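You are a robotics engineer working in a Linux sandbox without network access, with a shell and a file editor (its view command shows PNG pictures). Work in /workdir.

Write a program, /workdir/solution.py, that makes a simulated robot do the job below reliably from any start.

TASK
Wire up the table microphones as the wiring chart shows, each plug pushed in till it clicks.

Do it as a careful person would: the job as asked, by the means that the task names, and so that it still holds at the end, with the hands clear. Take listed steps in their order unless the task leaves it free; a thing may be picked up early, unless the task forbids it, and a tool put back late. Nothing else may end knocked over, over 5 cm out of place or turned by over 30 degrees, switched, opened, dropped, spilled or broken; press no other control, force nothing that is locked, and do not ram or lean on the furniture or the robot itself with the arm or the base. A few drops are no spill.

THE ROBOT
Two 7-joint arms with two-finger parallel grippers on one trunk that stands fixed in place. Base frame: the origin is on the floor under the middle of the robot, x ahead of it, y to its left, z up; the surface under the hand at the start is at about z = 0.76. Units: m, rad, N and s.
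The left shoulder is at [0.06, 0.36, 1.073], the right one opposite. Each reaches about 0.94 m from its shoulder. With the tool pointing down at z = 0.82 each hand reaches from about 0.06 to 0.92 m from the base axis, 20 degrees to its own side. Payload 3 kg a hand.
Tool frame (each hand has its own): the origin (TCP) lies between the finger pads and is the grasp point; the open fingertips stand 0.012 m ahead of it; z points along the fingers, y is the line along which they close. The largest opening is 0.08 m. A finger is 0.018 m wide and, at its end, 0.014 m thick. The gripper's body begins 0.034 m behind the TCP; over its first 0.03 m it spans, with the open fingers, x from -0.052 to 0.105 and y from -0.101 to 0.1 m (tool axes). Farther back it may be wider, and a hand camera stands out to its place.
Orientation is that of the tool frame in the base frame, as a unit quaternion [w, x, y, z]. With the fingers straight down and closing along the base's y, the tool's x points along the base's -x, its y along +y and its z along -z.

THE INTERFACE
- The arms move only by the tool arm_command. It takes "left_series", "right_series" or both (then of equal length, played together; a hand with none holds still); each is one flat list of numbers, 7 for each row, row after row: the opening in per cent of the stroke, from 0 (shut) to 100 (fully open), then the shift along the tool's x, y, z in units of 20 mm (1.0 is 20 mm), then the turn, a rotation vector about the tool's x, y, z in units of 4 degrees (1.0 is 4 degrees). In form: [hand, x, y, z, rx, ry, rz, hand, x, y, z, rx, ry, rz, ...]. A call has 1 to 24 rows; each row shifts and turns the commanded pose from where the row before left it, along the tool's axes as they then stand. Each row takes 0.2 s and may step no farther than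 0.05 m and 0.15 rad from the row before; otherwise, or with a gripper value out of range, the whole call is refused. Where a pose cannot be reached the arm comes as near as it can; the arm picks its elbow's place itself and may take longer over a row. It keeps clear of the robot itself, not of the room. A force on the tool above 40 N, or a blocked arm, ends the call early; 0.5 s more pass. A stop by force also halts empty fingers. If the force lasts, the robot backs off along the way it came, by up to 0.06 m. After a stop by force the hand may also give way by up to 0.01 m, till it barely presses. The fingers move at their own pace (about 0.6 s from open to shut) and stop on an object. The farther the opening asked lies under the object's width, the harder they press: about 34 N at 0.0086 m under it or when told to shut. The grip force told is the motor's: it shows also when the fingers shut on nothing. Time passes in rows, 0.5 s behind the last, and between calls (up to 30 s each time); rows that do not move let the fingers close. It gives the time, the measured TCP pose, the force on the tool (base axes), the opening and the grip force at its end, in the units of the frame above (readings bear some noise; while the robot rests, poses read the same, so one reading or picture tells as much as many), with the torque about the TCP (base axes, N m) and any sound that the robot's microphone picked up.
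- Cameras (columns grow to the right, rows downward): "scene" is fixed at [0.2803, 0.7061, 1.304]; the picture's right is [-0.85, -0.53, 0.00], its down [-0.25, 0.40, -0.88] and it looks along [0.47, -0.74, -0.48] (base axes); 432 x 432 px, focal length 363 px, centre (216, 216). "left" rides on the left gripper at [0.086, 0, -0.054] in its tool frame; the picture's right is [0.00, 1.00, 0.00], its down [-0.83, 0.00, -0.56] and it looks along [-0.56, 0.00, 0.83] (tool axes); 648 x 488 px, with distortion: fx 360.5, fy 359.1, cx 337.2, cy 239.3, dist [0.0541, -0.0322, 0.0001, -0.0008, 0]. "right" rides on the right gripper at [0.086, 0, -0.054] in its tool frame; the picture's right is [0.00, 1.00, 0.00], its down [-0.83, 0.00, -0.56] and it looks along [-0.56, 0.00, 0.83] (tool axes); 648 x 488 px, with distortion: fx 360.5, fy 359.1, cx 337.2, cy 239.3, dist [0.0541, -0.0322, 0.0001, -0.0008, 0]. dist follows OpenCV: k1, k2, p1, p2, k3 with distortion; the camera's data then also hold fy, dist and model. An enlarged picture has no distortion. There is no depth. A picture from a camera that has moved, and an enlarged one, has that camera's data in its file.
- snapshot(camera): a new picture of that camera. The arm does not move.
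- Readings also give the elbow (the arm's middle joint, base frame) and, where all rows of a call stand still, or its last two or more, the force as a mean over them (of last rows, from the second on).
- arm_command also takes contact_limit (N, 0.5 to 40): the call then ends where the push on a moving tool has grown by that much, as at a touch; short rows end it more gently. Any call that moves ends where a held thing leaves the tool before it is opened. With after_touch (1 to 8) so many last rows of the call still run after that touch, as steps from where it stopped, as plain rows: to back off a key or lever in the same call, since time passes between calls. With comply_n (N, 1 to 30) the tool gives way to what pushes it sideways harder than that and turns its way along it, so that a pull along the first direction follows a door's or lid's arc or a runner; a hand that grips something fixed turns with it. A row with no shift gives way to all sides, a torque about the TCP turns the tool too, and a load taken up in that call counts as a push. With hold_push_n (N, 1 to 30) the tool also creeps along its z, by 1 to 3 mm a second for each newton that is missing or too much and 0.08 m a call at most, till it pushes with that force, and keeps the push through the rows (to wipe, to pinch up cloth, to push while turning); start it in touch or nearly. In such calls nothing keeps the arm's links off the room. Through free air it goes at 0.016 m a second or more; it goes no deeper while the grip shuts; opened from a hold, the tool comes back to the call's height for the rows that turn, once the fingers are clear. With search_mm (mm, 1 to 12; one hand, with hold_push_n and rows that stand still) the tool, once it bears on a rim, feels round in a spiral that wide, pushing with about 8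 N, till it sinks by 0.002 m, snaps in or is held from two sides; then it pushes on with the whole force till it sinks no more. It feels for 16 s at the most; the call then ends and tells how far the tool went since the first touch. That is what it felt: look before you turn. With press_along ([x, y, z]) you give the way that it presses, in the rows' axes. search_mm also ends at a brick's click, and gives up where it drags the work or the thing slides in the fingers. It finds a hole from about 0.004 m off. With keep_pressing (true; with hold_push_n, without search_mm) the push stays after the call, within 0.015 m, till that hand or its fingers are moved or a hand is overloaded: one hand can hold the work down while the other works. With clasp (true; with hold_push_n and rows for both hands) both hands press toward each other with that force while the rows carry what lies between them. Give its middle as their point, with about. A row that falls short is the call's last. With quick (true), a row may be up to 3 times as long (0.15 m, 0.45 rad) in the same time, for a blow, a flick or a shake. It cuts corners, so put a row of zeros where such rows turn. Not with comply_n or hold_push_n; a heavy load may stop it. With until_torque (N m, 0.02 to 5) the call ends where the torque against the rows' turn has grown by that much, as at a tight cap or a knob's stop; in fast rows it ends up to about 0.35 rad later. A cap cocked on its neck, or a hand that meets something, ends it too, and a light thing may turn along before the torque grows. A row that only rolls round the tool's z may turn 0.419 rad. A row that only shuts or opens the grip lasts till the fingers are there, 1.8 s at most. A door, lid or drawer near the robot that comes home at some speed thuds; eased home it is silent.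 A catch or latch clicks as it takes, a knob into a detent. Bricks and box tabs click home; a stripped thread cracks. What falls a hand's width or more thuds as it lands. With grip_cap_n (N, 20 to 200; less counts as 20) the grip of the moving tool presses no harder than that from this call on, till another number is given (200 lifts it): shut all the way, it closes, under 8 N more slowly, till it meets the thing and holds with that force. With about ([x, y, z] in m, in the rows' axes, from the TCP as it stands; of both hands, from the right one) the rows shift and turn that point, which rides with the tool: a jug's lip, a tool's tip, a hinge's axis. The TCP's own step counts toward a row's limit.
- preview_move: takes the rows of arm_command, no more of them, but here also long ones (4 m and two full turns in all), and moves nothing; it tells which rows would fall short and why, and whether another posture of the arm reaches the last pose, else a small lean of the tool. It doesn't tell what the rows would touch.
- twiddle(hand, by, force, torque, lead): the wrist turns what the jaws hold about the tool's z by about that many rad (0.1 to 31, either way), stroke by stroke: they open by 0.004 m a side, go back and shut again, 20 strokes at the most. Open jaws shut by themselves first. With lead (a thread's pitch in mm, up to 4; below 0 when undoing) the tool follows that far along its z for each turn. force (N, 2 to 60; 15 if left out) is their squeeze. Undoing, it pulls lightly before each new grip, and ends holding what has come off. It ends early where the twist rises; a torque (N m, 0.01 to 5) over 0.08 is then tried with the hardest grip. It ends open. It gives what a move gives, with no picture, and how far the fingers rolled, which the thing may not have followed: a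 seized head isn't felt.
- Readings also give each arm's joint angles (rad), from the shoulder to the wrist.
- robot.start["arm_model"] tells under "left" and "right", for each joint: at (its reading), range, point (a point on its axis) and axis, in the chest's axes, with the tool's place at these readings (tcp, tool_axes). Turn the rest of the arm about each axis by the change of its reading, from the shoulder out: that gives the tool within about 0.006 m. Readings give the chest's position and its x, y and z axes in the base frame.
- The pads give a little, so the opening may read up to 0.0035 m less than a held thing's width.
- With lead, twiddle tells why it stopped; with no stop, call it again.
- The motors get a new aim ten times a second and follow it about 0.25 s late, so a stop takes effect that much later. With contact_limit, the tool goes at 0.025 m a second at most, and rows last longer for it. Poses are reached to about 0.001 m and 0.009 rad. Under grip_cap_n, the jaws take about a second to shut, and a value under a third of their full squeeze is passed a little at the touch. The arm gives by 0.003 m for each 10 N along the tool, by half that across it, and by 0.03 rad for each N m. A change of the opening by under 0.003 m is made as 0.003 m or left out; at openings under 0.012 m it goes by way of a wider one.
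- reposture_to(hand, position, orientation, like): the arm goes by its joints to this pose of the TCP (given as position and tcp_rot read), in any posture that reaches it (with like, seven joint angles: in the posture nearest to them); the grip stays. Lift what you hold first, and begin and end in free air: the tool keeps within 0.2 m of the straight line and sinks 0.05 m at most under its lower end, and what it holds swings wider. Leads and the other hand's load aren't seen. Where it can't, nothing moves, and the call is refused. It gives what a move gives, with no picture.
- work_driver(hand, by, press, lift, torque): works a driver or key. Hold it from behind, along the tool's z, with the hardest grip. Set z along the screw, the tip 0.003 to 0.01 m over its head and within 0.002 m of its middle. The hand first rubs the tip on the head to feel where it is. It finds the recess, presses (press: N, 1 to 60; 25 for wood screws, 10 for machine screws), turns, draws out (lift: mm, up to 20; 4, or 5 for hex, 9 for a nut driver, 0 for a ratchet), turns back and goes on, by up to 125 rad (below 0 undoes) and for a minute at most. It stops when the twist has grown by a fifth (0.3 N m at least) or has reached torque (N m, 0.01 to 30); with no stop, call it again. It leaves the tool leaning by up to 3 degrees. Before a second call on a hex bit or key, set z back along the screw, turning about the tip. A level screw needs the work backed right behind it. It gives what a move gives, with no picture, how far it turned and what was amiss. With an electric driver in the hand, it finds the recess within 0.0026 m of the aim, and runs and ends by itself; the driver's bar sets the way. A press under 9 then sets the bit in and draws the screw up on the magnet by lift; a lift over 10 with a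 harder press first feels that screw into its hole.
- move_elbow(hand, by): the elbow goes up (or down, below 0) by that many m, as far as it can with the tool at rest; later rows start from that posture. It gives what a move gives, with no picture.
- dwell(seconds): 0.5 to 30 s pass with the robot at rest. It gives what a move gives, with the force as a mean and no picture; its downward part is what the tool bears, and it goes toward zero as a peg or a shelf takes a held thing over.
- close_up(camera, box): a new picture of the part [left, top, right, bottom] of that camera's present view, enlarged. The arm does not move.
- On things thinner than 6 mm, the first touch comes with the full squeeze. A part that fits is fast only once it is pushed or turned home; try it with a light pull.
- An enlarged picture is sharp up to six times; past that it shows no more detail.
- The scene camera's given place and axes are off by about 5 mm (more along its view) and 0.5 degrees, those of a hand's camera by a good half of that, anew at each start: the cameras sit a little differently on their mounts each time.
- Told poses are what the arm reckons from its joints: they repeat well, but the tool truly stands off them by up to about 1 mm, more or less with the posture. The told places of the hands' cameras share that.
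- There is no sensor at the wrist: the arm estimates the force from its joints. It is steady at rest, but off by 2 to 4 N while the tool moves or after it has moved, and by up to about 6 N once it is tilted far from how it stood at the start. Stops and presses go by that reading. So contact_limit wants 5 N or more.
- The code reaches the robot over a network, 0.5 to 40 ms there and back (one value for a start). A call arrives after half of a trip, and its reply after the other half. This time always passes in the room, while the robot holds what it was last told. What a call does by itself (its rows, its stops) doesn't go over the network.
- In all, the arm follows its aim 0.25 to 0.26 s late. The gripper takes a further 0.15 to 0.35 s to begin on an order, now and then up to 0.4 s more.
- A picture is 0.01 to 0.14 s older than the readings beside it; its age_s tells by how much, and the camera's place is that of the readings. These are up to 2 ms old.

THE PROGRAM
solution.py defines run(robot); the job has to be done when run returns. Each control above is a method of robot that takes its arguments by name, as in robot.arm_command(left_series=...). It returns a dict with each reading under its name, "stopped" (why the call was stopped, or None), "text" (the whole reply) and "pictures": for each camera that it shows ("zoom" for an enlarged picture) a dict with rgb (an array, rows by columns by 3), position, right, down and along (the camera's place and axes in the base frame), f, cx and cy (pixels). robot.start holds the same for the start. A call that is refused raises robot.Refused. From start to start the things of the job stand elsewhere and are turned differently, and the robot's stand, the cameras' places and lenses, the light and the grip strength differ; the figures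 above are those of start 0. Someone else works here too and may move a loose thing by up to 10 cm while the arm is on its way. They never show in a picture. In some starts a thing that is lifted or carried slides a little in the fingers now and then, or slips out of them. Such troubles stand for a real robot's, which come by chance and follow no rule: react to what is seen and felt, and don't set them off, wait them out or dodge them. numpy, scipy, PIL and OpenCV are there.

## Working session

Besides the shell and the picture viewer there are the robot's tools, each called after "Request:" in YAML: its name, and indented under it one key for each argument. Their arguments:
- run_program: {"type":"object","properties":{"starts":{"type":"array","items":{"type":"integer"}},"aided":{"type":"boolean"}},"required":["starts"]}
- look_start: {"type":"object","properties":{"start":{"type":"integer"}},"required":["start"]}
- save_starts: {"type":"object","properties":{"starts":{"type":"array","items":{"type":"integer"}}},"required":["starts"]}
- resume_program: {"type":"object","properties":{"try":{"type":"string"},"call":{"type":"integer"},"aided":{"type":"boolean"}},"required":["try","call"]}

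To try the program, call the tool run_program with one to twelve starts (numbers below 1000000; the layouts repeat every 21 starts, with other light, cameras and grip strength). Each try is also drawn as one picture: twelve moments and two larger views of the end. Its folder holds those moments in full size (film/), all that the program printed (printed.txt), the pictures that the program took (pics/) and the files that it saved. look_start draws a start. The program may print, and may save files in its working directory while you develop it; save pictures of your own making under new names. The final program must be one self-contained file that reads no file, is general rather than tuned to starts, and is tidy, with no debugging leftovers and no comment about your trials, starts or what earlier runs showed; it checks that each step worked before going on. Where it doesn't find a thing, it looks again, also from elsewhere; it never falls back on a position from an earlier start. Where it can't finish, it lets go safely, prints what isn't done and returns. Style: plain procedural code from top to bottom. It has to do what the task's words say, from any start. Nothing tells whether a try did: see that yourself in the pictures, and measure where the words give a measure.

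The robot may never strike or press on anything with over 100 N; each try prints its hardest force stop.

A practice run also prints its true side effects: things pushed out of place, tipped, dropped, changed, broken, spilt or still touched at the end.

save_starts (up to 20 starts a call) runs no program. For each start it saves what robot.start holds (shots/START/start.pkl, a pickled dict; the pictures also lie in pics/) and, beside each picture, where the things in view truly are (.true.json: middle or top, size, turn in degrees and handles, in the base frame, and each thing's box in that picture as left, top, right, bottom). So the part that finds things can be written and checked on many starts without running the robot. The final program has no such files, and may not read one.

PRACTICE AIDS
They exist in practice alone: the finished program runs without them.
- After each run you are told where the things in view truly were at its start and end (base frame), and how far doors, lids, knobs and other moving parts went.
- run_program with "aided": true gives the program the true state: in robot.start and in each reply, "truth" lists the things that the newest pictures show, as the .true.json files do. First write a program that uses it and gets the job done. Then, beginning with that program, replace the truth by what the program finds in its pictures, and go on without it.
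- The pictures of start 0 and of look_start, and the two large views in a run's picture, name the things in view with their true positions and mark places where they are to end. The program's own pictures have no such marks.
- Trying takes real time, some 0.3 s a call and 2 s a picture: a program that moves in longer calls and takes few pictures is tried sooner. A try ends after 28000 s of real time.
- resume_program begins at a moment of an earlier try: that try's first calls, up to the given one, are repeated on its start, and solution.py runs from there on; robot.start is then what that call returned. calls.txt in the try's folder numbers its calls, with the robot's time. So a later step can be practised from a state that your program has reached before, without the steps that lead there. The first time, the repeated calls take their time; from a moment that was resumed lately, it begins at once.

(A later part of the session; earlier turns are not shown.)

Request:
run_program:
  starts: [10,11,13,21]
  aided: true

```text
start 10: the program ran to its end; ended at 53 s after 42 calls; force stops 0; side effects: none; picture: runs/018_start10/film.png
truly, at the start (base frame, m): red audio lead middle [0.703, 0.222, 0.763]; red audio plug middle [0.668, 0.383, 0.766], turned 12.0 degrees; red audio plug middle [0.737, 0.06, 0.766], turned -168.0 degrees; white usb lead middle [0.63, 0.2, 0.763]; white usb plug middle [0.631, 0.363, 0.766], turned -1.0 degrees; white usb plug middle [0.628, 0.038, 0.766], turned 179.0 degrees; blue network lead middle [0.729, 0.028, 0.763]; blue network plug middle [0.694, 0.189, 0.766], turned 12.0 degrees; blue network plug middle [0.764, -0.133, 0.766], turned -168.0 degrees; blue network lead middle [0.651, -0.243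, 0.763]; blue network plug middle [0.681, -0.082, 0.766], turned -11.0 degrees; blue network plug middle [0.621, -0.405, 0.766], turned 169.0 degrees; blue network lead middle [0.692, -0.246, 0.763]; blue network plug middle [0.722, -0.084, 0.766], turned -11.0 degrees; blue network plug middle [0.662, -0.407, 0.766], turned 169.0 degrees; blue network lead middle [0.728, -0.378, 0.763]
truly, at the end (base frame, m): red audio lead middle [0.703, 0.222, 0.763]; red audio plug middle [0.668, 0.383, 0.766], turned 12.0 degrees; red audio plug middle [0.737, 0.06, 0.766], turned -168.0 degrees; white usb lead middle [0.633, 0.2, 0.763]; white usb plug middle [0.631, 0.363, 0.766], turned -1.0 degrees; white usb plug middle [0.639, 0.038, 0.766], turned -179.0 degrees; blue network lead middle [0.729, 0.028, 0.763]; blue network plug middle [0.694, 0.189, 0.766], turned 12.0 degrees; blue network plug middle [0.764, -0.133, 0.766], turned -168.0 degrees; blue network lead middle [0.646, 0.032, 0.77]; blue network plug middle [0.77, 0.108, 0.783], turned -88.0 degrees; blue network plug middle [0.602, -0.116, 0.766], turned -178.0 degrees; blue network lead middle [0.692, -0.246, 0.763]; blue network plug middle [0.722, -0.084, 0.766], turned -11.0 degrees; blue network plug middle [0.662, -0.407, 0.766], turned 169.0 degrees; blue network lead middle [0.728, -0.378, 0.763]

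start 11: the program ran to its end; ended at 77 s after 59 calls; force stops 0; side effects: none; picture: runs/018_start11/film.png
truly, at the start (base frame, m): red audio lead middle [0.593, 0.236, 0.763]; red audio plug middle [0.59, 0.401, 0.766], turned 1.0 degrees; red audio plug middle [0.596, 0.071, 0.766], turned -179.0 degrees; white usb lead middle [0.639, 0.237, 0.763]; white usb plug middle [0.638, 0.399, 0.766], turned 0.0 degrees; white usb plug middle [0.64, 0.074, 0.766], turned -180.0 degrees; blue network lead middle [0.696, 0.143, 0.763]; blue network plug middle [0.687, 0.307, 0.766], turned 3.0 degrees; blue network plug middle [0.704, -0.021, 0.766], turned -177.0 degrees; blue network lead middle [0.603, -0.208, 0.763]; blue network plug middle [0.608, -0.043, 0.766], turned -1.0 degrees; blue network plug middle [0.599, -0.372, 0.766], turned 179.0 degrees; blue network lead middle [0.65, -0.177, 0.763]; blue network plug middle [0.659, -0.012, 0.766], turned -3.0 degrees; blue network plug middle [0.64, -0.341, 0.766], turned 177.0 degrees; blue network lead middle [0.725, -0.303, 0.763]
truly, at the end (base frame, m): red audio lead middle [0.593, 0.236, 0.763]; red audio plug middle [0.59, 0.401, 0.766], turned 1.0 degrees; red audio plug middle [0.596, 0.071, 0.766], turned -179.0 degrees; white usb lead middle [0.639, 0.237, 0.763]; white usb plug middle [0.638, 0.399, 0.766], turned 0.0 degrees; white usb plug middle [0.64, 0.074, 0.766], turned -180.0 degrees; blue network lead middle [0.696, 0.143, 0.763]; blue network plug middle [0.687, 0.307, 0.766], turned 3.0 degrees; blue network plug middle [0.704, -0.021, 0.766], turned -177.0 degrees; blue network lead middle [0.657, 0.081, 0.77]; blue network plug middle [0.763, 0.196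, 0.766], turned -59.0 degrees; blue network plug middle [0.611, -0.072, 0.767], turned 175.0 degrees; blue network lead middle [0.65, -0.177, 0.763]; blue network plug middle [0.659, -0.012, 0.766], turned -3.0 degrees; blue network plug middle [0.64, -0.341, 0.766], turned 177.0 degrees; blue network lead middle [0.725, -0.303, 0.763]

start 13: the program ran to its end; ended at 62 s after 40 calls; force stops 0; side effects: none; picture: runs/018_start13/film.png
truly, at the start (base frame, m): red audio lead middle [0.613, 0.093, 0.763]; red audio plug middle [0.625, 0.258, 0.766], turned -2.0 degrees; red audio plug middle [0.597, -0.071, 0.766], turned 175.0 degrees; white usb lead middle [0.633, 0.181, 0.763]; white usb plug middle [0.629, 0.343, 0.766], turned 5.0 degrees; white usb plug middle [0.635, 0.018, 0.766], turned -179.0 degrees; blue network lead middle [0.721, 0.097, 0.763]; blue network plug middle [0.68, 0.256, 0.766], turned 14.0 degrees; blue network plug middle [0.761, -0.063, 0.766], turned -166.0 degrees; blue network lead middle [0.592, -0.38, 0.763]; blue network plug middle [0.586, -0.216, 0.766], turned 2.0 degrees; blue network plug middle [0.598, -0.545, 0.766], turned -178.0 degrees; blue network lead middle [0.644, -0.288, 0.763]; blue network plug middle [0.65, -0.123, 0.766], turned -2.0 degrees; blue network plug middle [0.637, -0.452, 0.766], turned 178.0 degrees; blue network lead middle [0.75, -0.307, 0.763]
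truly, at the end (base frame, m): red audio lead middle [0.613, 0.093, 0.763]; red audio plug middle [0.625, 0.258, 0.766], turned -2.0 degrees; red audio plug middle [0.597, -0.071, 0.766], turned 174.0 degrees; white usb lead middle [0.633, 0.181, 0.763]; white usb plug middle [0.629, 0.343, 0.766], turned 5.0 degrees; white usb plug middle [0.635, 0.018, 0.766], turned -179.0 degrees; blue network lead middle [0.721, 0.097, 0.763]; blue network plug middle [0.68, 0.256, 0.766], turned 14.0 degrees; blue network plug middle [0.761, -0.063, 0.766], turned -166.0 degrees; blue network lead middle [0.63, 0.002, 0.773]; blue network plug middle [0.752, 0.087, 0.784], turned -86.0 degrees; blue network plug middle [0.573, -0.146, 0.766], turned 175.0 degrees; blue network lead middle [0.644, -0.288, 0.763]; blue network plug middle [0.65, -0.123, 0.766], turned -2.0 degrees; blue network plug middle [0.637, -0.452, 0.766], turned 178.0 degrees; blue network lead middle [0.75, -0.307, 0.763]

start 21: the program ran to its end; ended at 51 s after 40 calls; force stops 0; side effects: none; picture: runs/018_start21/film.png
truly, at the start (base frame, m): red audio lead middle [0.609, 0.162, 0.763]; red audio plug middle [0.624, 0.327, 0.766], turned -5.0 degrees; red audio plug middle [0.594, -0.002, 0.766], turned 175.0 degrees; white usb lead middle [0.705, 0.183, 0.763]; white usb plug middle [0.761, 0.336, 0.766], turned -20.0 degrees; white usb plug middle [0.648, 0.031, 0.766], turned 160.0 degrees; blue network lead middle [0.733, 0.088, 0.763]; blue network plug middle [0.767, 0.246, 0.766], turned -4.0 degrees; blue network plug middle [0.691, -0.07, 0.766], turned 170.0 degrees; blue network lead middle [0.701, -0.482, 0.763]; blue network plug middle [0.725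, -0.319, 0.766], turned -9.0 degrees; blue network plug middle [0.677, -0.644, 0.766], turned 171.0 degrees; blue network lead middle [0.609, -0.4, 0.763]; blue network plug middle [0.582, -0.238, 0.766], turned 9.0 degrees; blue network plug middle [0.636, -0.562, 0.766], turned -171.0 degrees; blue network lead middle [0.671, -0.329, 0.763]
truly, at the end (base frame, m): red audio lead middle [0.609, 0.162, 0.763]; red audio plug middle [0.624, 0.327, 0.766], turned -5.0 degrees; red audio plug middle [0.594, -0.002, 0.766], turned 175.0 degrees; white usb lead middle [0.705, 0.183, 0.763]; white usb plug middle [0.761, 0.336, 0.766], turned -20.0 degrees; white usb plug middle [0.648, 0.031, 0.766], turned 160.0 degrees; blue network lead middle [0.733, 0.088, 0.763]; blue network plug middle [0.767, 0.246, 0.766], turned -4.0 degrees; blue network plug middle [0.691, -0.07, 0.766], turned 170.0 degrees; blue network lead middle [0.701, -0.482, 0.763]; blue network plug middle [0.725, -0.319, 0.766], turned -9.0 degrees; blue network plug middle [0.677, -0.644, 0.766], turned 171.0 degrees; blue network lead middle [0.647, -0.048, 0.769]; blue network plug middle [0.765, 0.038, 0.784], turned -89.0 degrees; blue network plug middle [0.588, -0.197, 0.766], turned 170.0 degrees; blue network lead middle [0.671, -0.329, 0.763]
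```

```bash
cd /workdir; for d in runs/018*; do echo $d; grep -v leads $d/log.txt | cut -c1-400; done
```

```text
runs/018_start10
[35] picked blue 0.0149 [[0.6798, -0.0934, 0.7757], 78.9196, 30.0322] aim [0.6788, -0.0933, 0.776] 79.0
[42] aligned control LINE [-4.9, 0.3, -1.0] [1.1, 0.1, 0.3]
[45]  touched [5.4, 0.2, -0.5] [-0.0, 1.4, -0.8]  stopped in row 10 (right hand): the forc
[50]  pushed 5.4:5 5.4:7 6.0:12 6.0:16 6.9:18 8.3:17 8.5:21 11.0:17 [11.0, 0.8, -0.5] [-17.0, -4.4, 2.9] heard: snap 
[53] [{'name': 'blue network plug', 'centre': [0.77, 0.108, 0.783], 'size': [0.016, 0.013, 0.049], 'yaw': -88.0, 'tilt': 92, 'foot_top_z': [0.776, 0.791]}]
runs/018_start11
[33] picked blue 0.015 [[0.6077, -0.0538, 0.7753], 89.29, 30.156] aim [0.6078, -0.0545, 0.776] 89.0
[41] aligned control LINE [-23.6, -1.8, 5.0] [0.0, -1.7, 1.5]
[42]  touched [-23.4, -2.9, 5.5] [-0.6, -1.9, -0.8]  
[55]  searched [-23.4, -2.9, 5.2] [-1.1, -1.9, -0.8]   54.7
[75]  pushed -23.1:2 -23.2:2 -23.2:2 -23.2:2 -22.7:0 -22.7:0 -22.6:1 -22.5:1 -22.5:-2 -22.2:-1 -22.1:-1 -22.1:-1 -22.0:0 -22.1:0 -21.7:1 -21.8:1 -21.4:-0 -21.5:-0 -21.5:-0 -21.5:-0 -21.5:-0 -20.7:1 -20.7:1 -20.3:0 [-20.3, -8.1, 8.4] [-0.2, -1.0, 1.0]  
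[77] []
runs/018_start13
[34] picked blue 0.0149 [[0.5862, -0.2278, 0.7767], 91.6492, 29.9971] aim [0.5864, -0.2275, 0.776] 92.0
[43] aligned control LINE [-5.9, 0.1, -0.4] [2.0, 0.6, -0.7]
[46]  touched [3.8, -1.1, -0.3] [0.7, -2.0, -0.1]  stopped in row 9 (right hand): the force
[56]  searched [7.6, -1.0, -0.4] [1.7, -2.0, -1.5]  stopped in row 5 (right hand): it sank and bears again, or i 55.6
[59]  pushed 7.7:4 7.7:11 7.7:13 9.3:12 11.2:13 [11.2, -1.2, -0.6] [-13.1, -5.2, 4.2] heard: snap 
[62] [{'name': 'blue network plug', 'centre': [0.752, 0.087, 0.784], 'size': [0.016, 0.013, 0.049], 'yaw': -86.0, 'tilt': 89, 'foot_top_z': [0.777, 0.791]}]
runs/018_start21
[33] picked blue 0.0153 [[0.5843, -0.2491, 0.7766], 98.9128, 30.0078] aim [0.5838, -0.2494, 0.776] 99.0
[41] aligned control LINE [-5.5, -0.5, 0.0] [0.1, -0.9, -2.8]
[44]  touched [6.8, 0.4, 0.8] [1.3, 0.4, -2.5]  stopped in row 12 (right hand): the forc
[49]  pushed 6.8:2 6.8:7 7.2:12 9.0:13 10.9:11 11.4:12 [11.4, 0.5, 0.8] [-12.4, -0.2, -1.6] heard: snap 
[51] [{'name': 'blue network plug', 'centre': [0.765, 0.038, 0.784], 'size': [0.016, 0.013, 0.049], 'yaw': -89.0, 'tilt': 90, 'foot_top_z': [0.777, 0.791]}]
```

```bash
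cd /workdir && ls . src dev runs | head -120 && wc -l src/*.py dev/*.py
```

```text
.:
__pycache__
dev
pics
runs
shots
solution.py
src
start0
v

dev:
charts.py
dbg.py
e1.py
e2.py
e3.py
e4.py
e4lib.py
e5.py
e6.py
e7.py
e8.py
f1.py
f2.py
f3.py
g1.py
g2.py
g3.py
lib0.py
lib1.py
mk.sh
mont.py
off.py
ortho.py
p1.py
p2.py
p3.py
p4.py
p5.py
p6.py
p7.py
sh.py
t_u2.py
t_units.py

runs:
002_start1
003_start0
004_start0
005_start0
006_start0
007_start0
008_start0
009_start0
010_start0
011_start0
012_start0
013_start0
013_start1
013_start2
013_start3
013_start4
013_start5
013_start6
013_start7
013_start8
013_start9
014_start0
015_start0
016_start0
017_start10
017_start11
017_start12
017_start13
017_start14
017_start21
018_start10
018_start11
018_start13
018_start21

src:
a_base.py
b_camera.py
c_units.py
e_moves.py
f_plug.py
  128 src/a_base.py
  103 src/b_camera.py
  125 src/c_units.py
   95 src/e_moves.py
   97 src/f_plug.py
    8 dev/charts.py
   19 dev/dbg.py
   22 dev/e1.py
   23 dev/e2.py
   17 dev/e3.py
   34 dev/e4.py
   15 dev/e4lib.py
   16 dev/e5.py
    9 dev/e6.py
    8 dev/e7.py
   17 dev/e8.py
   35 dev/f1.py
   51 dev/f2.py
   12 dev/f3.py
   21 dev/g1.py
   44 dev/g2.py
   31 dev/g3.py
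   59 dev/lib0.py
   12 dev/lib1.py
   12 dev/mont.py
   22 dev/off.py
   21 dev/ortho.py
   26 dev/p1.py
   14 dev/p2.py
   48 dev/p3.py
   16 dev/p4.py
   21 dev/p5.py
   30 dev/p6.py
   26 dev/p7.py
   11 dev/sh.py
   18 dev/t_u2.py
   23 dev/t_units.py
 1289 total
```

```bash
cd /workdir && cat src/a_base.py src/b_camera.py
```

```text
"""Wires up the table microphones.

Headings are in degrees about the vertical (0 is straight ahead).  A hand's tilt is how far its
fingers lean toward its heading; its camera is on the side that it leans away from.
"""
import cv2
import numpy as np
from scipy import ndimage
from scipy.optimize import least_squares
from scipy.spatial.transform import Rotation

TABLE_Z = 0.760
UP = np.array([0.0, 0.0, 1.0])
SIDE = {'left': 1, 'right': -1}
SHOULDER = {'left': np.array([0.06, 0.36]), 'right': np.array([0.06, -0.36])}

state = {}


# ---------------------------------------------------------------- geometry

def ahead(heading):
    a = np.radians(heading)
    return np.array([np.cos(a), np.sin(a), 0.0])


def leftward(heading):
    return ahead(heading + 90)


def wrap(angle):
    return (angle + 180) % 360 - 180


def heading_of(vector):
    return np.degrees(np.arctan2(vector[1], vector[0]))


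def at_height(point, z):
    return np.array([point[0], point[1], z])


def tool_axes(heading, tilt):
    t = np.radians(tilt)
    z = ahead(heading) * np.sin(t) - UP * np.cos(t)
    x = -ahead(heading) * np.cos(t) - UP * np.sin(t)
    return np.column_stack([x, np.cross(z, x), z])


# ---------------------------------------------------------------- the arms

def call(name, **arguments):
    reply = getattr(state['robot'], name)(**arguments)
    state['now'] = {**state['now'], **reply}
    return reply


def tool_pose(hand):
    w, x, y, z = state['now'][hand + '_tcp_rot']
    return np.array(state['now'][hand + '_position'], float), Rotation.from_quat([x, y, z, w]).as_matrix()


def wrist_heading(hand, point, heading):
    """The heading, give or take whole turns, that lies nearest the middle of the wrist's range."""
    middle = heading_of(point[:2] - SHOULDER[hand]) - 44 * SIDE[hand]
    return middle + wrap(heading - middle)


def stance(hand):
    """Place, heading and tilt of a hand."""
    point, axes = tool_pose(hand)
    heading = heading_of(axes[:, 1]) - 90
    heading = state['heading'][hand] + wrap(heading - state['heading'][hand])
    return point, heading, np.degrees(np.arctan2(axes[:, 2] @ ahead(heading), -axes[2, 2]))


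def rows_along(hand, stances, step):
    """Rows that lead a hand through (place, heading, tilt) stances."""
    point, axes = tool_pose(hand)
    begin = stance(hand)
    rows = []
    for end in stances:
        turn = np.hypot(end[1] - begin[1], end[2] - begin[2])
        count = max(1, int(np.ceil(max(np.linalg.norm(end[0] - begin[0]) / step, turn / 7.5))))
        for share in np.arange(1, count + 1) / count:
            place, heading, tilt = (a + (b - a) * share for a, b in zip(begin, end))
            turned = tool_axes(heading, tilt)
            rows.append([state['opening'][hand] / 0.0008, *(axes.T @ (place - point) / 0.02),
                         *(Rotation.from_matrix(axes.T @ turned).as_rotvec(degrees=True) / 4)])
            point, axes = place, turned
        begin = end
    return rows


def play(hand, rows, **options):
    for first in range(0, len(rows), 24):
        series = [float(value) for row in rows[first:first + 24] for value in row]
        reply = call('arm_command', **{hand + '_series': series}, **options)
        state['heading'][hand] = stance(hand)[1]
        if reply['stopped']:
            break
    return reply


def go(hand, stances, step=0.045, **options):
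    """Moves through the stances, in calls short enough to keep count of the wrist's turns."""
    rows = rows_along(hand, stances, step)
    for first in range(0, len(rows), 22):
        reply = play(hand, rows[first:first + 22], **options)
        if reply['stopped']:
            break
    return reply


def shift(hand, by, step=0.02, **options):
    point, heading, tilt = stance(hand)
    return go(hand, [(point + by, heading, tilt)], step, **options)


def set_fingers(hand, opening):
    state['opening'][hand] = opening
    return play(hand, [[opening / 0.0008, 0, 0, 0, 0, 0, 0]])


def start(robot):
    state.update(robot=robot, now=dict(robot.start), heading={hand: 0.0 for hand in SIDE},
                 opening={hand: 0.08 for hand in SIDE}, mount={hand: CAMERA_MOUNT for hand in SIDE}, sockets={})
    state['first view'] = {hand: make_view(hand, robot.start['pictures'][hand]) for hand in SIDE}


# ---------------------------------------------------------------- the hand cameras

CAMERA_MOUNT = np.array([0.086, 0.0, -0.054])
PAD_REAR_X, PAD_FRONT_X, PAD_TIP_Z, PAD_TOP_Z, PAD_DEPTH = 0.0112, -0.0055, 0.0086, -0.0073, 0.0081


def make_view(hand, picture):
    point, axes = tool_pose(hand)
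    return {'rgb': picture['rgb'].astype(np.float32), 'tool': (point, axes),
            'origin': point + axes @ state['mount'][hand],
            'axes': np.array([picture['right'], picture['down'], picture['along']], float),
            'focal': np.array([picture['f'], picture.get('fy', picture['f'])]),
            'centre': np.array([picture['cx'], picture['cy']]) - 0.5,
            'dist': np.array(picture.get('dist', np.zeros(5)), float),
            'opening': state['now'][hand + '_opening'], 'hand': hand}


def look(hand):
    return make_view(hand, call('snapshot', camera=hand)['pictures'][hand])


def project(view, points):
    """Pixels of points; those behind the camera or far to its side land outside the picture."""
    local = (points - view['origin']) @ view['axes'].T
    depth = np.maximum(local[..., 2], 1e-4)
    x, y = np.clip(local[..., 0] / depth, -1.3, 1.3), np.clip(local[..., 1] / depth, -1.0, 1.0)
    k1, k2, p1, p2, k3 = view['dist']
    r2 = np.minimum(x * x + y * y, 1.6)
    gain = 1 + r2 * (k1 + r2 * (k2 + r2 * k3))
    bent = np.stack([x * gain + 2 * p1 * x * y + p2 * (r2 + 2 * x * x),
                     y * gain + 2 * p2 * x * y + p1 * (r2 + 2 * y * y)], -1)
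    return view['centre'] + view['focal'] * bent


def sample(image, pixels):
    flat = np.asarray(pixels, np.float32).reshape(-1, 2)
    padded = np.vstack([flat, np.zeros((-len(flat) % 512, 2), np.float32)]).reshape(-1, 512, 2)
    values = cv2.remap(image, padded, None, cv2.INTER_LINEAR, borderMode=cv2.BORDER_REPLICATE)
    return values.reshape((-1,) + image.shape[2:])[:len(flat)].reshape(pixels.shape[:-1] + image.shape[2:])


def blur(image, sigma):
    return cv2.GaussianBlur(np.asarray(image, np.float32), (0, 0), sigma)


def clear_of_fingers(view):
    """1 where the picture shows the room, 0 on its rim and on the hand's own fingers."""
    point, axes = view['tool']
    free = np.zeros(view['rgb'].shape[:2], np.uint8)
    free[2:-2, 2:-2] = 1
    for side in (-1, 1):
        corners = np.array([[x, side * (view['opening'] / 2 + y), z] for x in (-0.011, 0.013)
                            for y, z in ((-0.002, 0.011), (0.016, 0.011), (-0.002, -0.012), (0.03, -0.04), (0.02, -0.01))])
        cv2.fillConvexPoly(free, cv2.convexHull(project(view, point + corners @ axes.T).astype(np.int32)), 0)
    return free.astype(np.float32)


def mount_seen_in(view):
    """Where the camera sits on the hand, from the edges of the finger pads in its picture."""
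    point, axes = view['tool']
    half = view['opening'] / 2
    ends = np.array([edge for s in (-1, 1) for edge in (
        [(PAD_REAR_X, s * (half + PAD_DEPTH), PAD_TOP_Z + 0.002), (PAD_REAR_X - 0.001, s * (half + PAD_DEPTH), PAD_TIP_Z - 0.002)],
        [(PAD_REAR_X - 0.001, s * (half + 0.002), PAD_TIP_Z), (PAD_REAR_X - 0.001, s * (half + 0.007), PAD_TIP_Z)],
        [(PAD_FRONT_X, s * (half + 0.001), PAD_TOP_Z), (PAD_FRONT_X, s * (half + 0.005), PAD_TOP_Z)])])
    share = np.linspace(0, 1, 8)[None, :, None]
    edges = point + (ends[:, :1] * (1 - share) + ends[:, 1:] * share) @ axes.T
    pixels = project(view, edges)
    run = pixels[:, -1] - pixels[:, 0]
    normal = np.stack([-run[:, 1], run[:, 0]], 1) / np.linalg.norm(run, axis=1)[:, None]
    pads = project(view, point + np.repeat([[0, -half - 0.004, 0.002], [0, half + 0.004, 0.002]], 3, 0) @ axes.T)
    normal *= np.sign(((pixels.mean(1) - pads) * normal).sum(1))[:, None]

    image = blur(view['rgb'], 1.0)
    steps = np.arange(-0.0105, 0.0106, 0.00075)
    offsets = np.stack(np.meshgrid(steps, steps, steps), -1).reshape(-1, 3)
    tried = project(view, edges - offsets[:, None, None])
    levels = np.log(image + 8)
    step = sample(levels, tried + 2.5 * normal[:, None]) - sample(levels, tried - 2.5 * normal[:, None])
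    contrast = np.minimum(np.linalg.norm(step, axis=-1), 1.0)
    contrast[:, [0, 3]] = 2 * np.clip(step[:, [0, 3]].mean(-1), 0, 1)
    offset = offsets[np.argmax(contrast.mean((1, 2)) - 0.002 * ((offsets / 0.003) ** 2).sum(1))]

    for span in (5.0, 3.5):
        pixels = project(view, edges - offset)
        across = np.arange(-span, span + 0.01, 0.25)
        profile = sample(image, pixels[:, None] + across[:, None, None] * normal[:, None, None]).mean(2)
        slope = np.linalg.norm(profile[:, 8:] - profile[:, :-8], axis=-1) + 1e-3
        crest = np.maximum(slope - 0.7 * slope.max(1, keepdims=True), 0)
        found = pixels.mean(1) + normal * ((crest * across[4:-4]).sum(1) / crest.sum(1))[:, None]
        weight = np.minimum(slope.max(1) / 15, 1)
        offset = least_squares(lambda x: ((project(view, edges - x).mean(1) - found) * normal).sum(1) * weight,
                               offset, x_scale=1e-3, loss='soft_l1', f_scale=0.7).x
    return axes.T @ (view['origin'] + offset - point)


def calibrate(hand, views):
    """Sets the camera's place on the hand from these pictures, and corrects them too."""
    state['mount'][hand] = np.median([mount_seen_in(view) for view in views], axis=0)
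    for view in views:
        view['origin'] = view['tool'][0] + view['tool'][1] @ state['mount'][hand]
```

```bash
cd /workdir && cat src/c_units.py src/e_moves.py
```

```text
# ---------------------------------------------------------------- units and their sockets

LOW_Z, HIGH_Z = 0.784, 0.840
# Each socket: its colour, how far left of its unit's middle it is, and its height.
STACK_SOCKETS = {'control LINE': ('blue', -0.095, LOW_Z), 'control USB': ('white', -0.010, LOW_Z),
                 'control REC': ('red', 0.085, LOW_Z), 'call box USB': ('white', -0.056, HIGH_Z),
                 'recorder IN': ('red', 0.033, HIGH_Z)}
SEAT_SOCKETS = {'IN': ('blue', 0.032, LOW_Z), 'OUT': ('blue', -0.032, LOW_Z)}
STACK_SIZE, SEAT_SIZE = (0.130, 0.244, 0.114), (0.120, 0.116, 0.060)
PLATE_HOLE = {'blue': (0.0148, 0.0112), 'white': (0.0134, 0.0058), 'red': (0.0055, 0.0055)}


def colour_level(rgb, colour):
    red, green, blue = np.moveaxis(rgb, -1, 0)
    if colour == 'blue':
        return np.maximum(blue - np.maximum(red, (red + green) / 2), 0)
    if colour == 'red':
        return np.maximum(red - 1.75 * green + 0.25 * blue, 0)
    return np.minimum(np.minimum(red, green), blue)


def plate_pattern(colour, across, up, soft):
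    """How strongly a socket's plate shows its colour at these offsets from its middle."""
    def box(width, height):
        return (np.clip((width / 2 - np.abs(across)) / soft + 0.5, 0, 1)
                * np.clip((height / 2 - np.abs(up)) / soft + 0.5, 0, 1))
    face = 0.65 if colour == 'white' else 0.0
    return face + (1 - face) * box(0.022, 0.017) - box(*PLATE_HOLE[colour])


def plate_map(view, colour, places):
    """How well a plate fits the picture at each of these places."""
    level = blur(colour_level(view['rgb'], colour), 0.8)
    across, up = (a.ravel() for a in np.meshgrid(np.array([-13, -9, -4.5, 0, 4.5, 9, 13]) / 1000,
                                                 np.array([-10.5, -7, -2, 2, 7, 10.5]) / 1000))
    pattern = plate_pattern(colour, across, up, 0.002)
    pattern = (pattern - pattern.mean()) / np.linalg.norm(pattern - pattern.mean())
    middle = project(view, places)
    rise = project(view, places + 0.01 * UP) - middle
    best = np.zeros(places.shape[:-1])
    for heading in (-20, 0, 20):
        side = project(view, places + 0.01 * leftward(heading)) - middle
        values = np.stack([sample(level, middle + 100 * (a * side + u * rise)) for a, u in zip(across, up)], -1)
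        values -= values.mean(-1, keepdims=True)
        best = np.maximum(best, values @ pattern / np.sqrt((values ** 2).sum(-1) + 300))
    return best * sample(clear_of_fingers(view), middle)


def find_plates(views, colour):
    """Low sockets of a colour, from left to right."""
    x, y = np.meshgrid(np.arange(0.68, 0.92, 0.002), np.arange(-0.80, 0.50, 0.0015), indexing='ij')
    places = np.dstack([x, y, np.full_like(x, LOW_Z)])
    fit = np.max([plate_map(view, colour, places) for view in views], axis=0)
    peaks = (fit == ndimage.maximum_filter(fit, size=(41, 41))) & (fit > 0.72)
    return sorted(places[peaks], key=lambda place: -place[1])


def make_unit(place, heading, size, sockets):
    return {'place': at_height(place, TABLE_Z), 'heading': heading, 'size': size, 'sockets': sockets}


def socket_place(unit, name):
    _, left, z = unit['sockets'][name]
    return at_height(unit['place'] + left * leftward(unit['heading']), z)


def find_units(views):
    """The stack of control unit, call box and recorder, and the four seats; None unless all are seen."""
    blues = find_plates(views, 'blue')
    span = STACK_SOCKETS['control REC'][1] - STACK_SOCKETS['control LINE'][1]
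    pairs = [(red, blue) for red in find_plates(views, 'red') for blue in blues
             if red[1] > blue[1] and abs(np.linalg.norm(red - blue) - span) < 0.010]
    if not pairs:
        return None
    rec, line = pairs[0]
    heading = heading_of(rec - line) - 90
    units = {'stack': make_unit(line - STACK_SOCKETS['control LINE'][1] * leftward(heading), heading,
                                STACK_SIZE, STACK_SOCKETS)}
    rest = [blue for blue in blues if blue[1] < line[1]]
    while len(rest) > 1:
        left = rest.pop(0)
        if abs(np.linalg.norm(left - rest[0]) - 2 * SEAT_SOCKETS['IN'][1]) < 0.011:
            right, name = rest.pop(0), f'seat {len(units)}'
            units[name] = make_unit((left + right) / 2, heading_of(left - right) - 90, SEAT_SIZE,
                                    {f'{name} {port}': socket for port, socket in SEAT_SOCKETS.items()})
    return units if len(units) == 5 else None


def plate_ray(view, unit, name):
    """The direction in which the picture shows a socket's middle, or None."""
    colour, place, left = unit['sockets'][name][0], socket_place(unit, name), leftward(unit['heading'])
    grain, reach = 0.00025, 28
    across, up = np.meshgrid(np.arange(-54 - reach, 55 + reach) * grain, np.arange(-42 - reach, 43 + reach) * grain)
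    pixels = project(view, place + across[..., None] * left + up[..., None] * UP)
    if sample(clear_of_fingers(view), pixels[reach:-reach, reach:-reach]).min() < 0.5:
        return None
    pattern = plate_pattern(colour, across, up, 0.0008)[reach:-reach, reach:-reach]
    fit = cv2.matchTemplate(sample(colour_level(view['rgb'], colour), pixels), pattern.astype(np.float32),
                            cv2.TM_CCOEFF_NORMED)
    if fit.max() < 0.7:
        return None
    crest = np.maximum(fit - fit.max() + 0.03, 0)
    row, column = np.array(ndimage.center_of_mass(crest)) - reach
    ray = place + grain * (column * left + row * UP) - view['origin']
    return ray / np.linalg.norm(ray)


def fit_unit(unit, views):
    """Moves a unit to where the pictures show its sockets; returns the sightings."""
    def misses(x, sightings):
        trial = {**unit, 'place': at_height(x, TABLE_Z), 'heading': 1000 * x[2]}
        offsets = [np.cross(socket_place(trial, name) + x[3] * UP - view['origin'], ray) for name, view, ray in sightings]
        return 1000 * np.append(np.ravel(offsets), 0.5 * x[3])

    for _ in range(2):
        sightings = [(name, view, plate_ray(view, unit, name)) for name in unit['sockets'] for view in views]
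        sightings = [sighting for sighting in sightings if sighting[2] is not None]
        if len({name for name, _, _ in sightings}) < 2:
            break
        x = least_squares(misses, [*unit['place'][:2], unit['heading'] / 1000, 0], args=(sightings,),
                          x_scale=1e-3, loss='soft_l1').x
        unit.update(place=at_height(x, TABLE_Z), heading=1000 * x[2], rise=x[3])
    return sightings


# ---------------------------------------------------------------- moving among the units

WORK_TILT = 30
TRAVEL_Z, CARRY_Z = 0.90, 0.812
# Corners of a hand in its tool frame: fingers, body, the nose on its front and the camera behind.
HAND_OUTLINE = np.array(
    [(x, y, 0.012) for x in (-0.009, 0.009) for y in (-0.03, 0, 0.03)]
    + [(x, y, z) for y in np.linspace(-0.101, 0.101, 9) for x, z in ((-0.017, -0.034), (0.017, -0.034), (-0.03, -0.07), (0.03, -0.07))]
    + [(-0.052, y, -0.046) for y in (-0.01, 0.01)]
    + [(x, y, z) for y in (-0.02, 0.02) for x, z in ((0.08, -0.034), (0.105, -0.064), (0.06, -0.06))])


def gap_to(unit, points):
    """Distance of points from a unit's box; 0 inside."""
    depth, width, height = unit['size']
    local = (points - unit['place']) @ np.column_stack([ahead(unit['heading']), leftward(unit['heading']), UP])
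    outside = np.abs(local - [depth / 2, 0, 0]) - [depth / 2, width / 2, height]
    return np.linalg.norm(np.maximum(outside, 0), axis=-1)


def hand_room(point, heading, tilt):
    """The least distance between a hand in this stance and the units."""
    outline = point + HAND_OUTLINE @ tool_axes(heading, tilt).T
    return min(gap_to(unit, outline).min() for unit in state['units'].values())


def way_room(stances):
    return min(hand_room(*(a + (b - a) * share for a, b in zip(begin, end)))
               for begin, end in zip(stances, stances[1:]) for share in np.linspace(0, 1, 12))


def travel(hand, point, heading, tilt):
    """Takes an empty hand to a stance, over the top of whatever is between."""
    here = stance(hand)
    there = (point, wrist_heading(hand, point, heading), tilt)
    level = max(TRAVEL_Z, min(here[0][2], point[2]))
    stances = [there]
    if here[0][2] < level - 0.005:
        stances.insert(0, (at_height(here[0], level), *here[1:]))
    if point[2] < level - 0.005:
        stances.insert(-1, (at_height(point, level), *there[1:]))
    return go(hand, stances)


def park(hand):
    state['opening'][hand] = 0.08
    travel(hand, np.array([0.36, 0.36 * SIDE[hand], 0.98]), 0, 0)


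def take_turn(hand):
    """Parks the other hand, if it was the last to work."""
    if state.get('working') != hand:
        park('left' if hand == 'right' else 'right')
    state['working'] = hand


def unit_of(socket):
    return next(unit for unit in state['units'].values() if socket in unit['sockets'])


def survey_units():
    views = []
    for hand, stops in (('right', (-0.25, -0.52)), ('left', (0.0, 0.26))):
        take_turn(hand)
        seen = []
        for y in stops:
            travel(hand, np.array([0.62, y, 0.925]), 0, 22)
            seen.append(look(hand))
        calibrate(hand, seen + [state['first view'][hand]])
        views += seen
    state['units'] = find_units(views)
    return views


def measure_sockets(hand, names):
    """Looks at each socket from where the hand will stand to plug in, and notes where it is."""
    take_turn(hand)
    state['opening'][hand] = 0.08
    views = {}
    for name in names:
        unit = unit_of(name)
        there = (socket_place(unit, name) - 0.06 * ahead(unit['heading']) + 0.04 * UP, unit['heading'], WORK_TILT)
        if views and way_room([stance(hand), there]) > 0.015:
            go(hand, [there])
        else:
            travel(hand, *there)
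        views[name] = look(hand)
    for unit in state['units'].values():
        own = [views[name] for name in names if name in unit['sockets']]
        for name, view, ray in fit_unit(unit, own) if own else []:
            if view is views.get(name):
                normal = ahead(unit['heading'])
                state['sockets'][hand, name] = view['origin'] + ray * ((unit['place'] - view['origin']) @ normal) / (ray @ normal)
```

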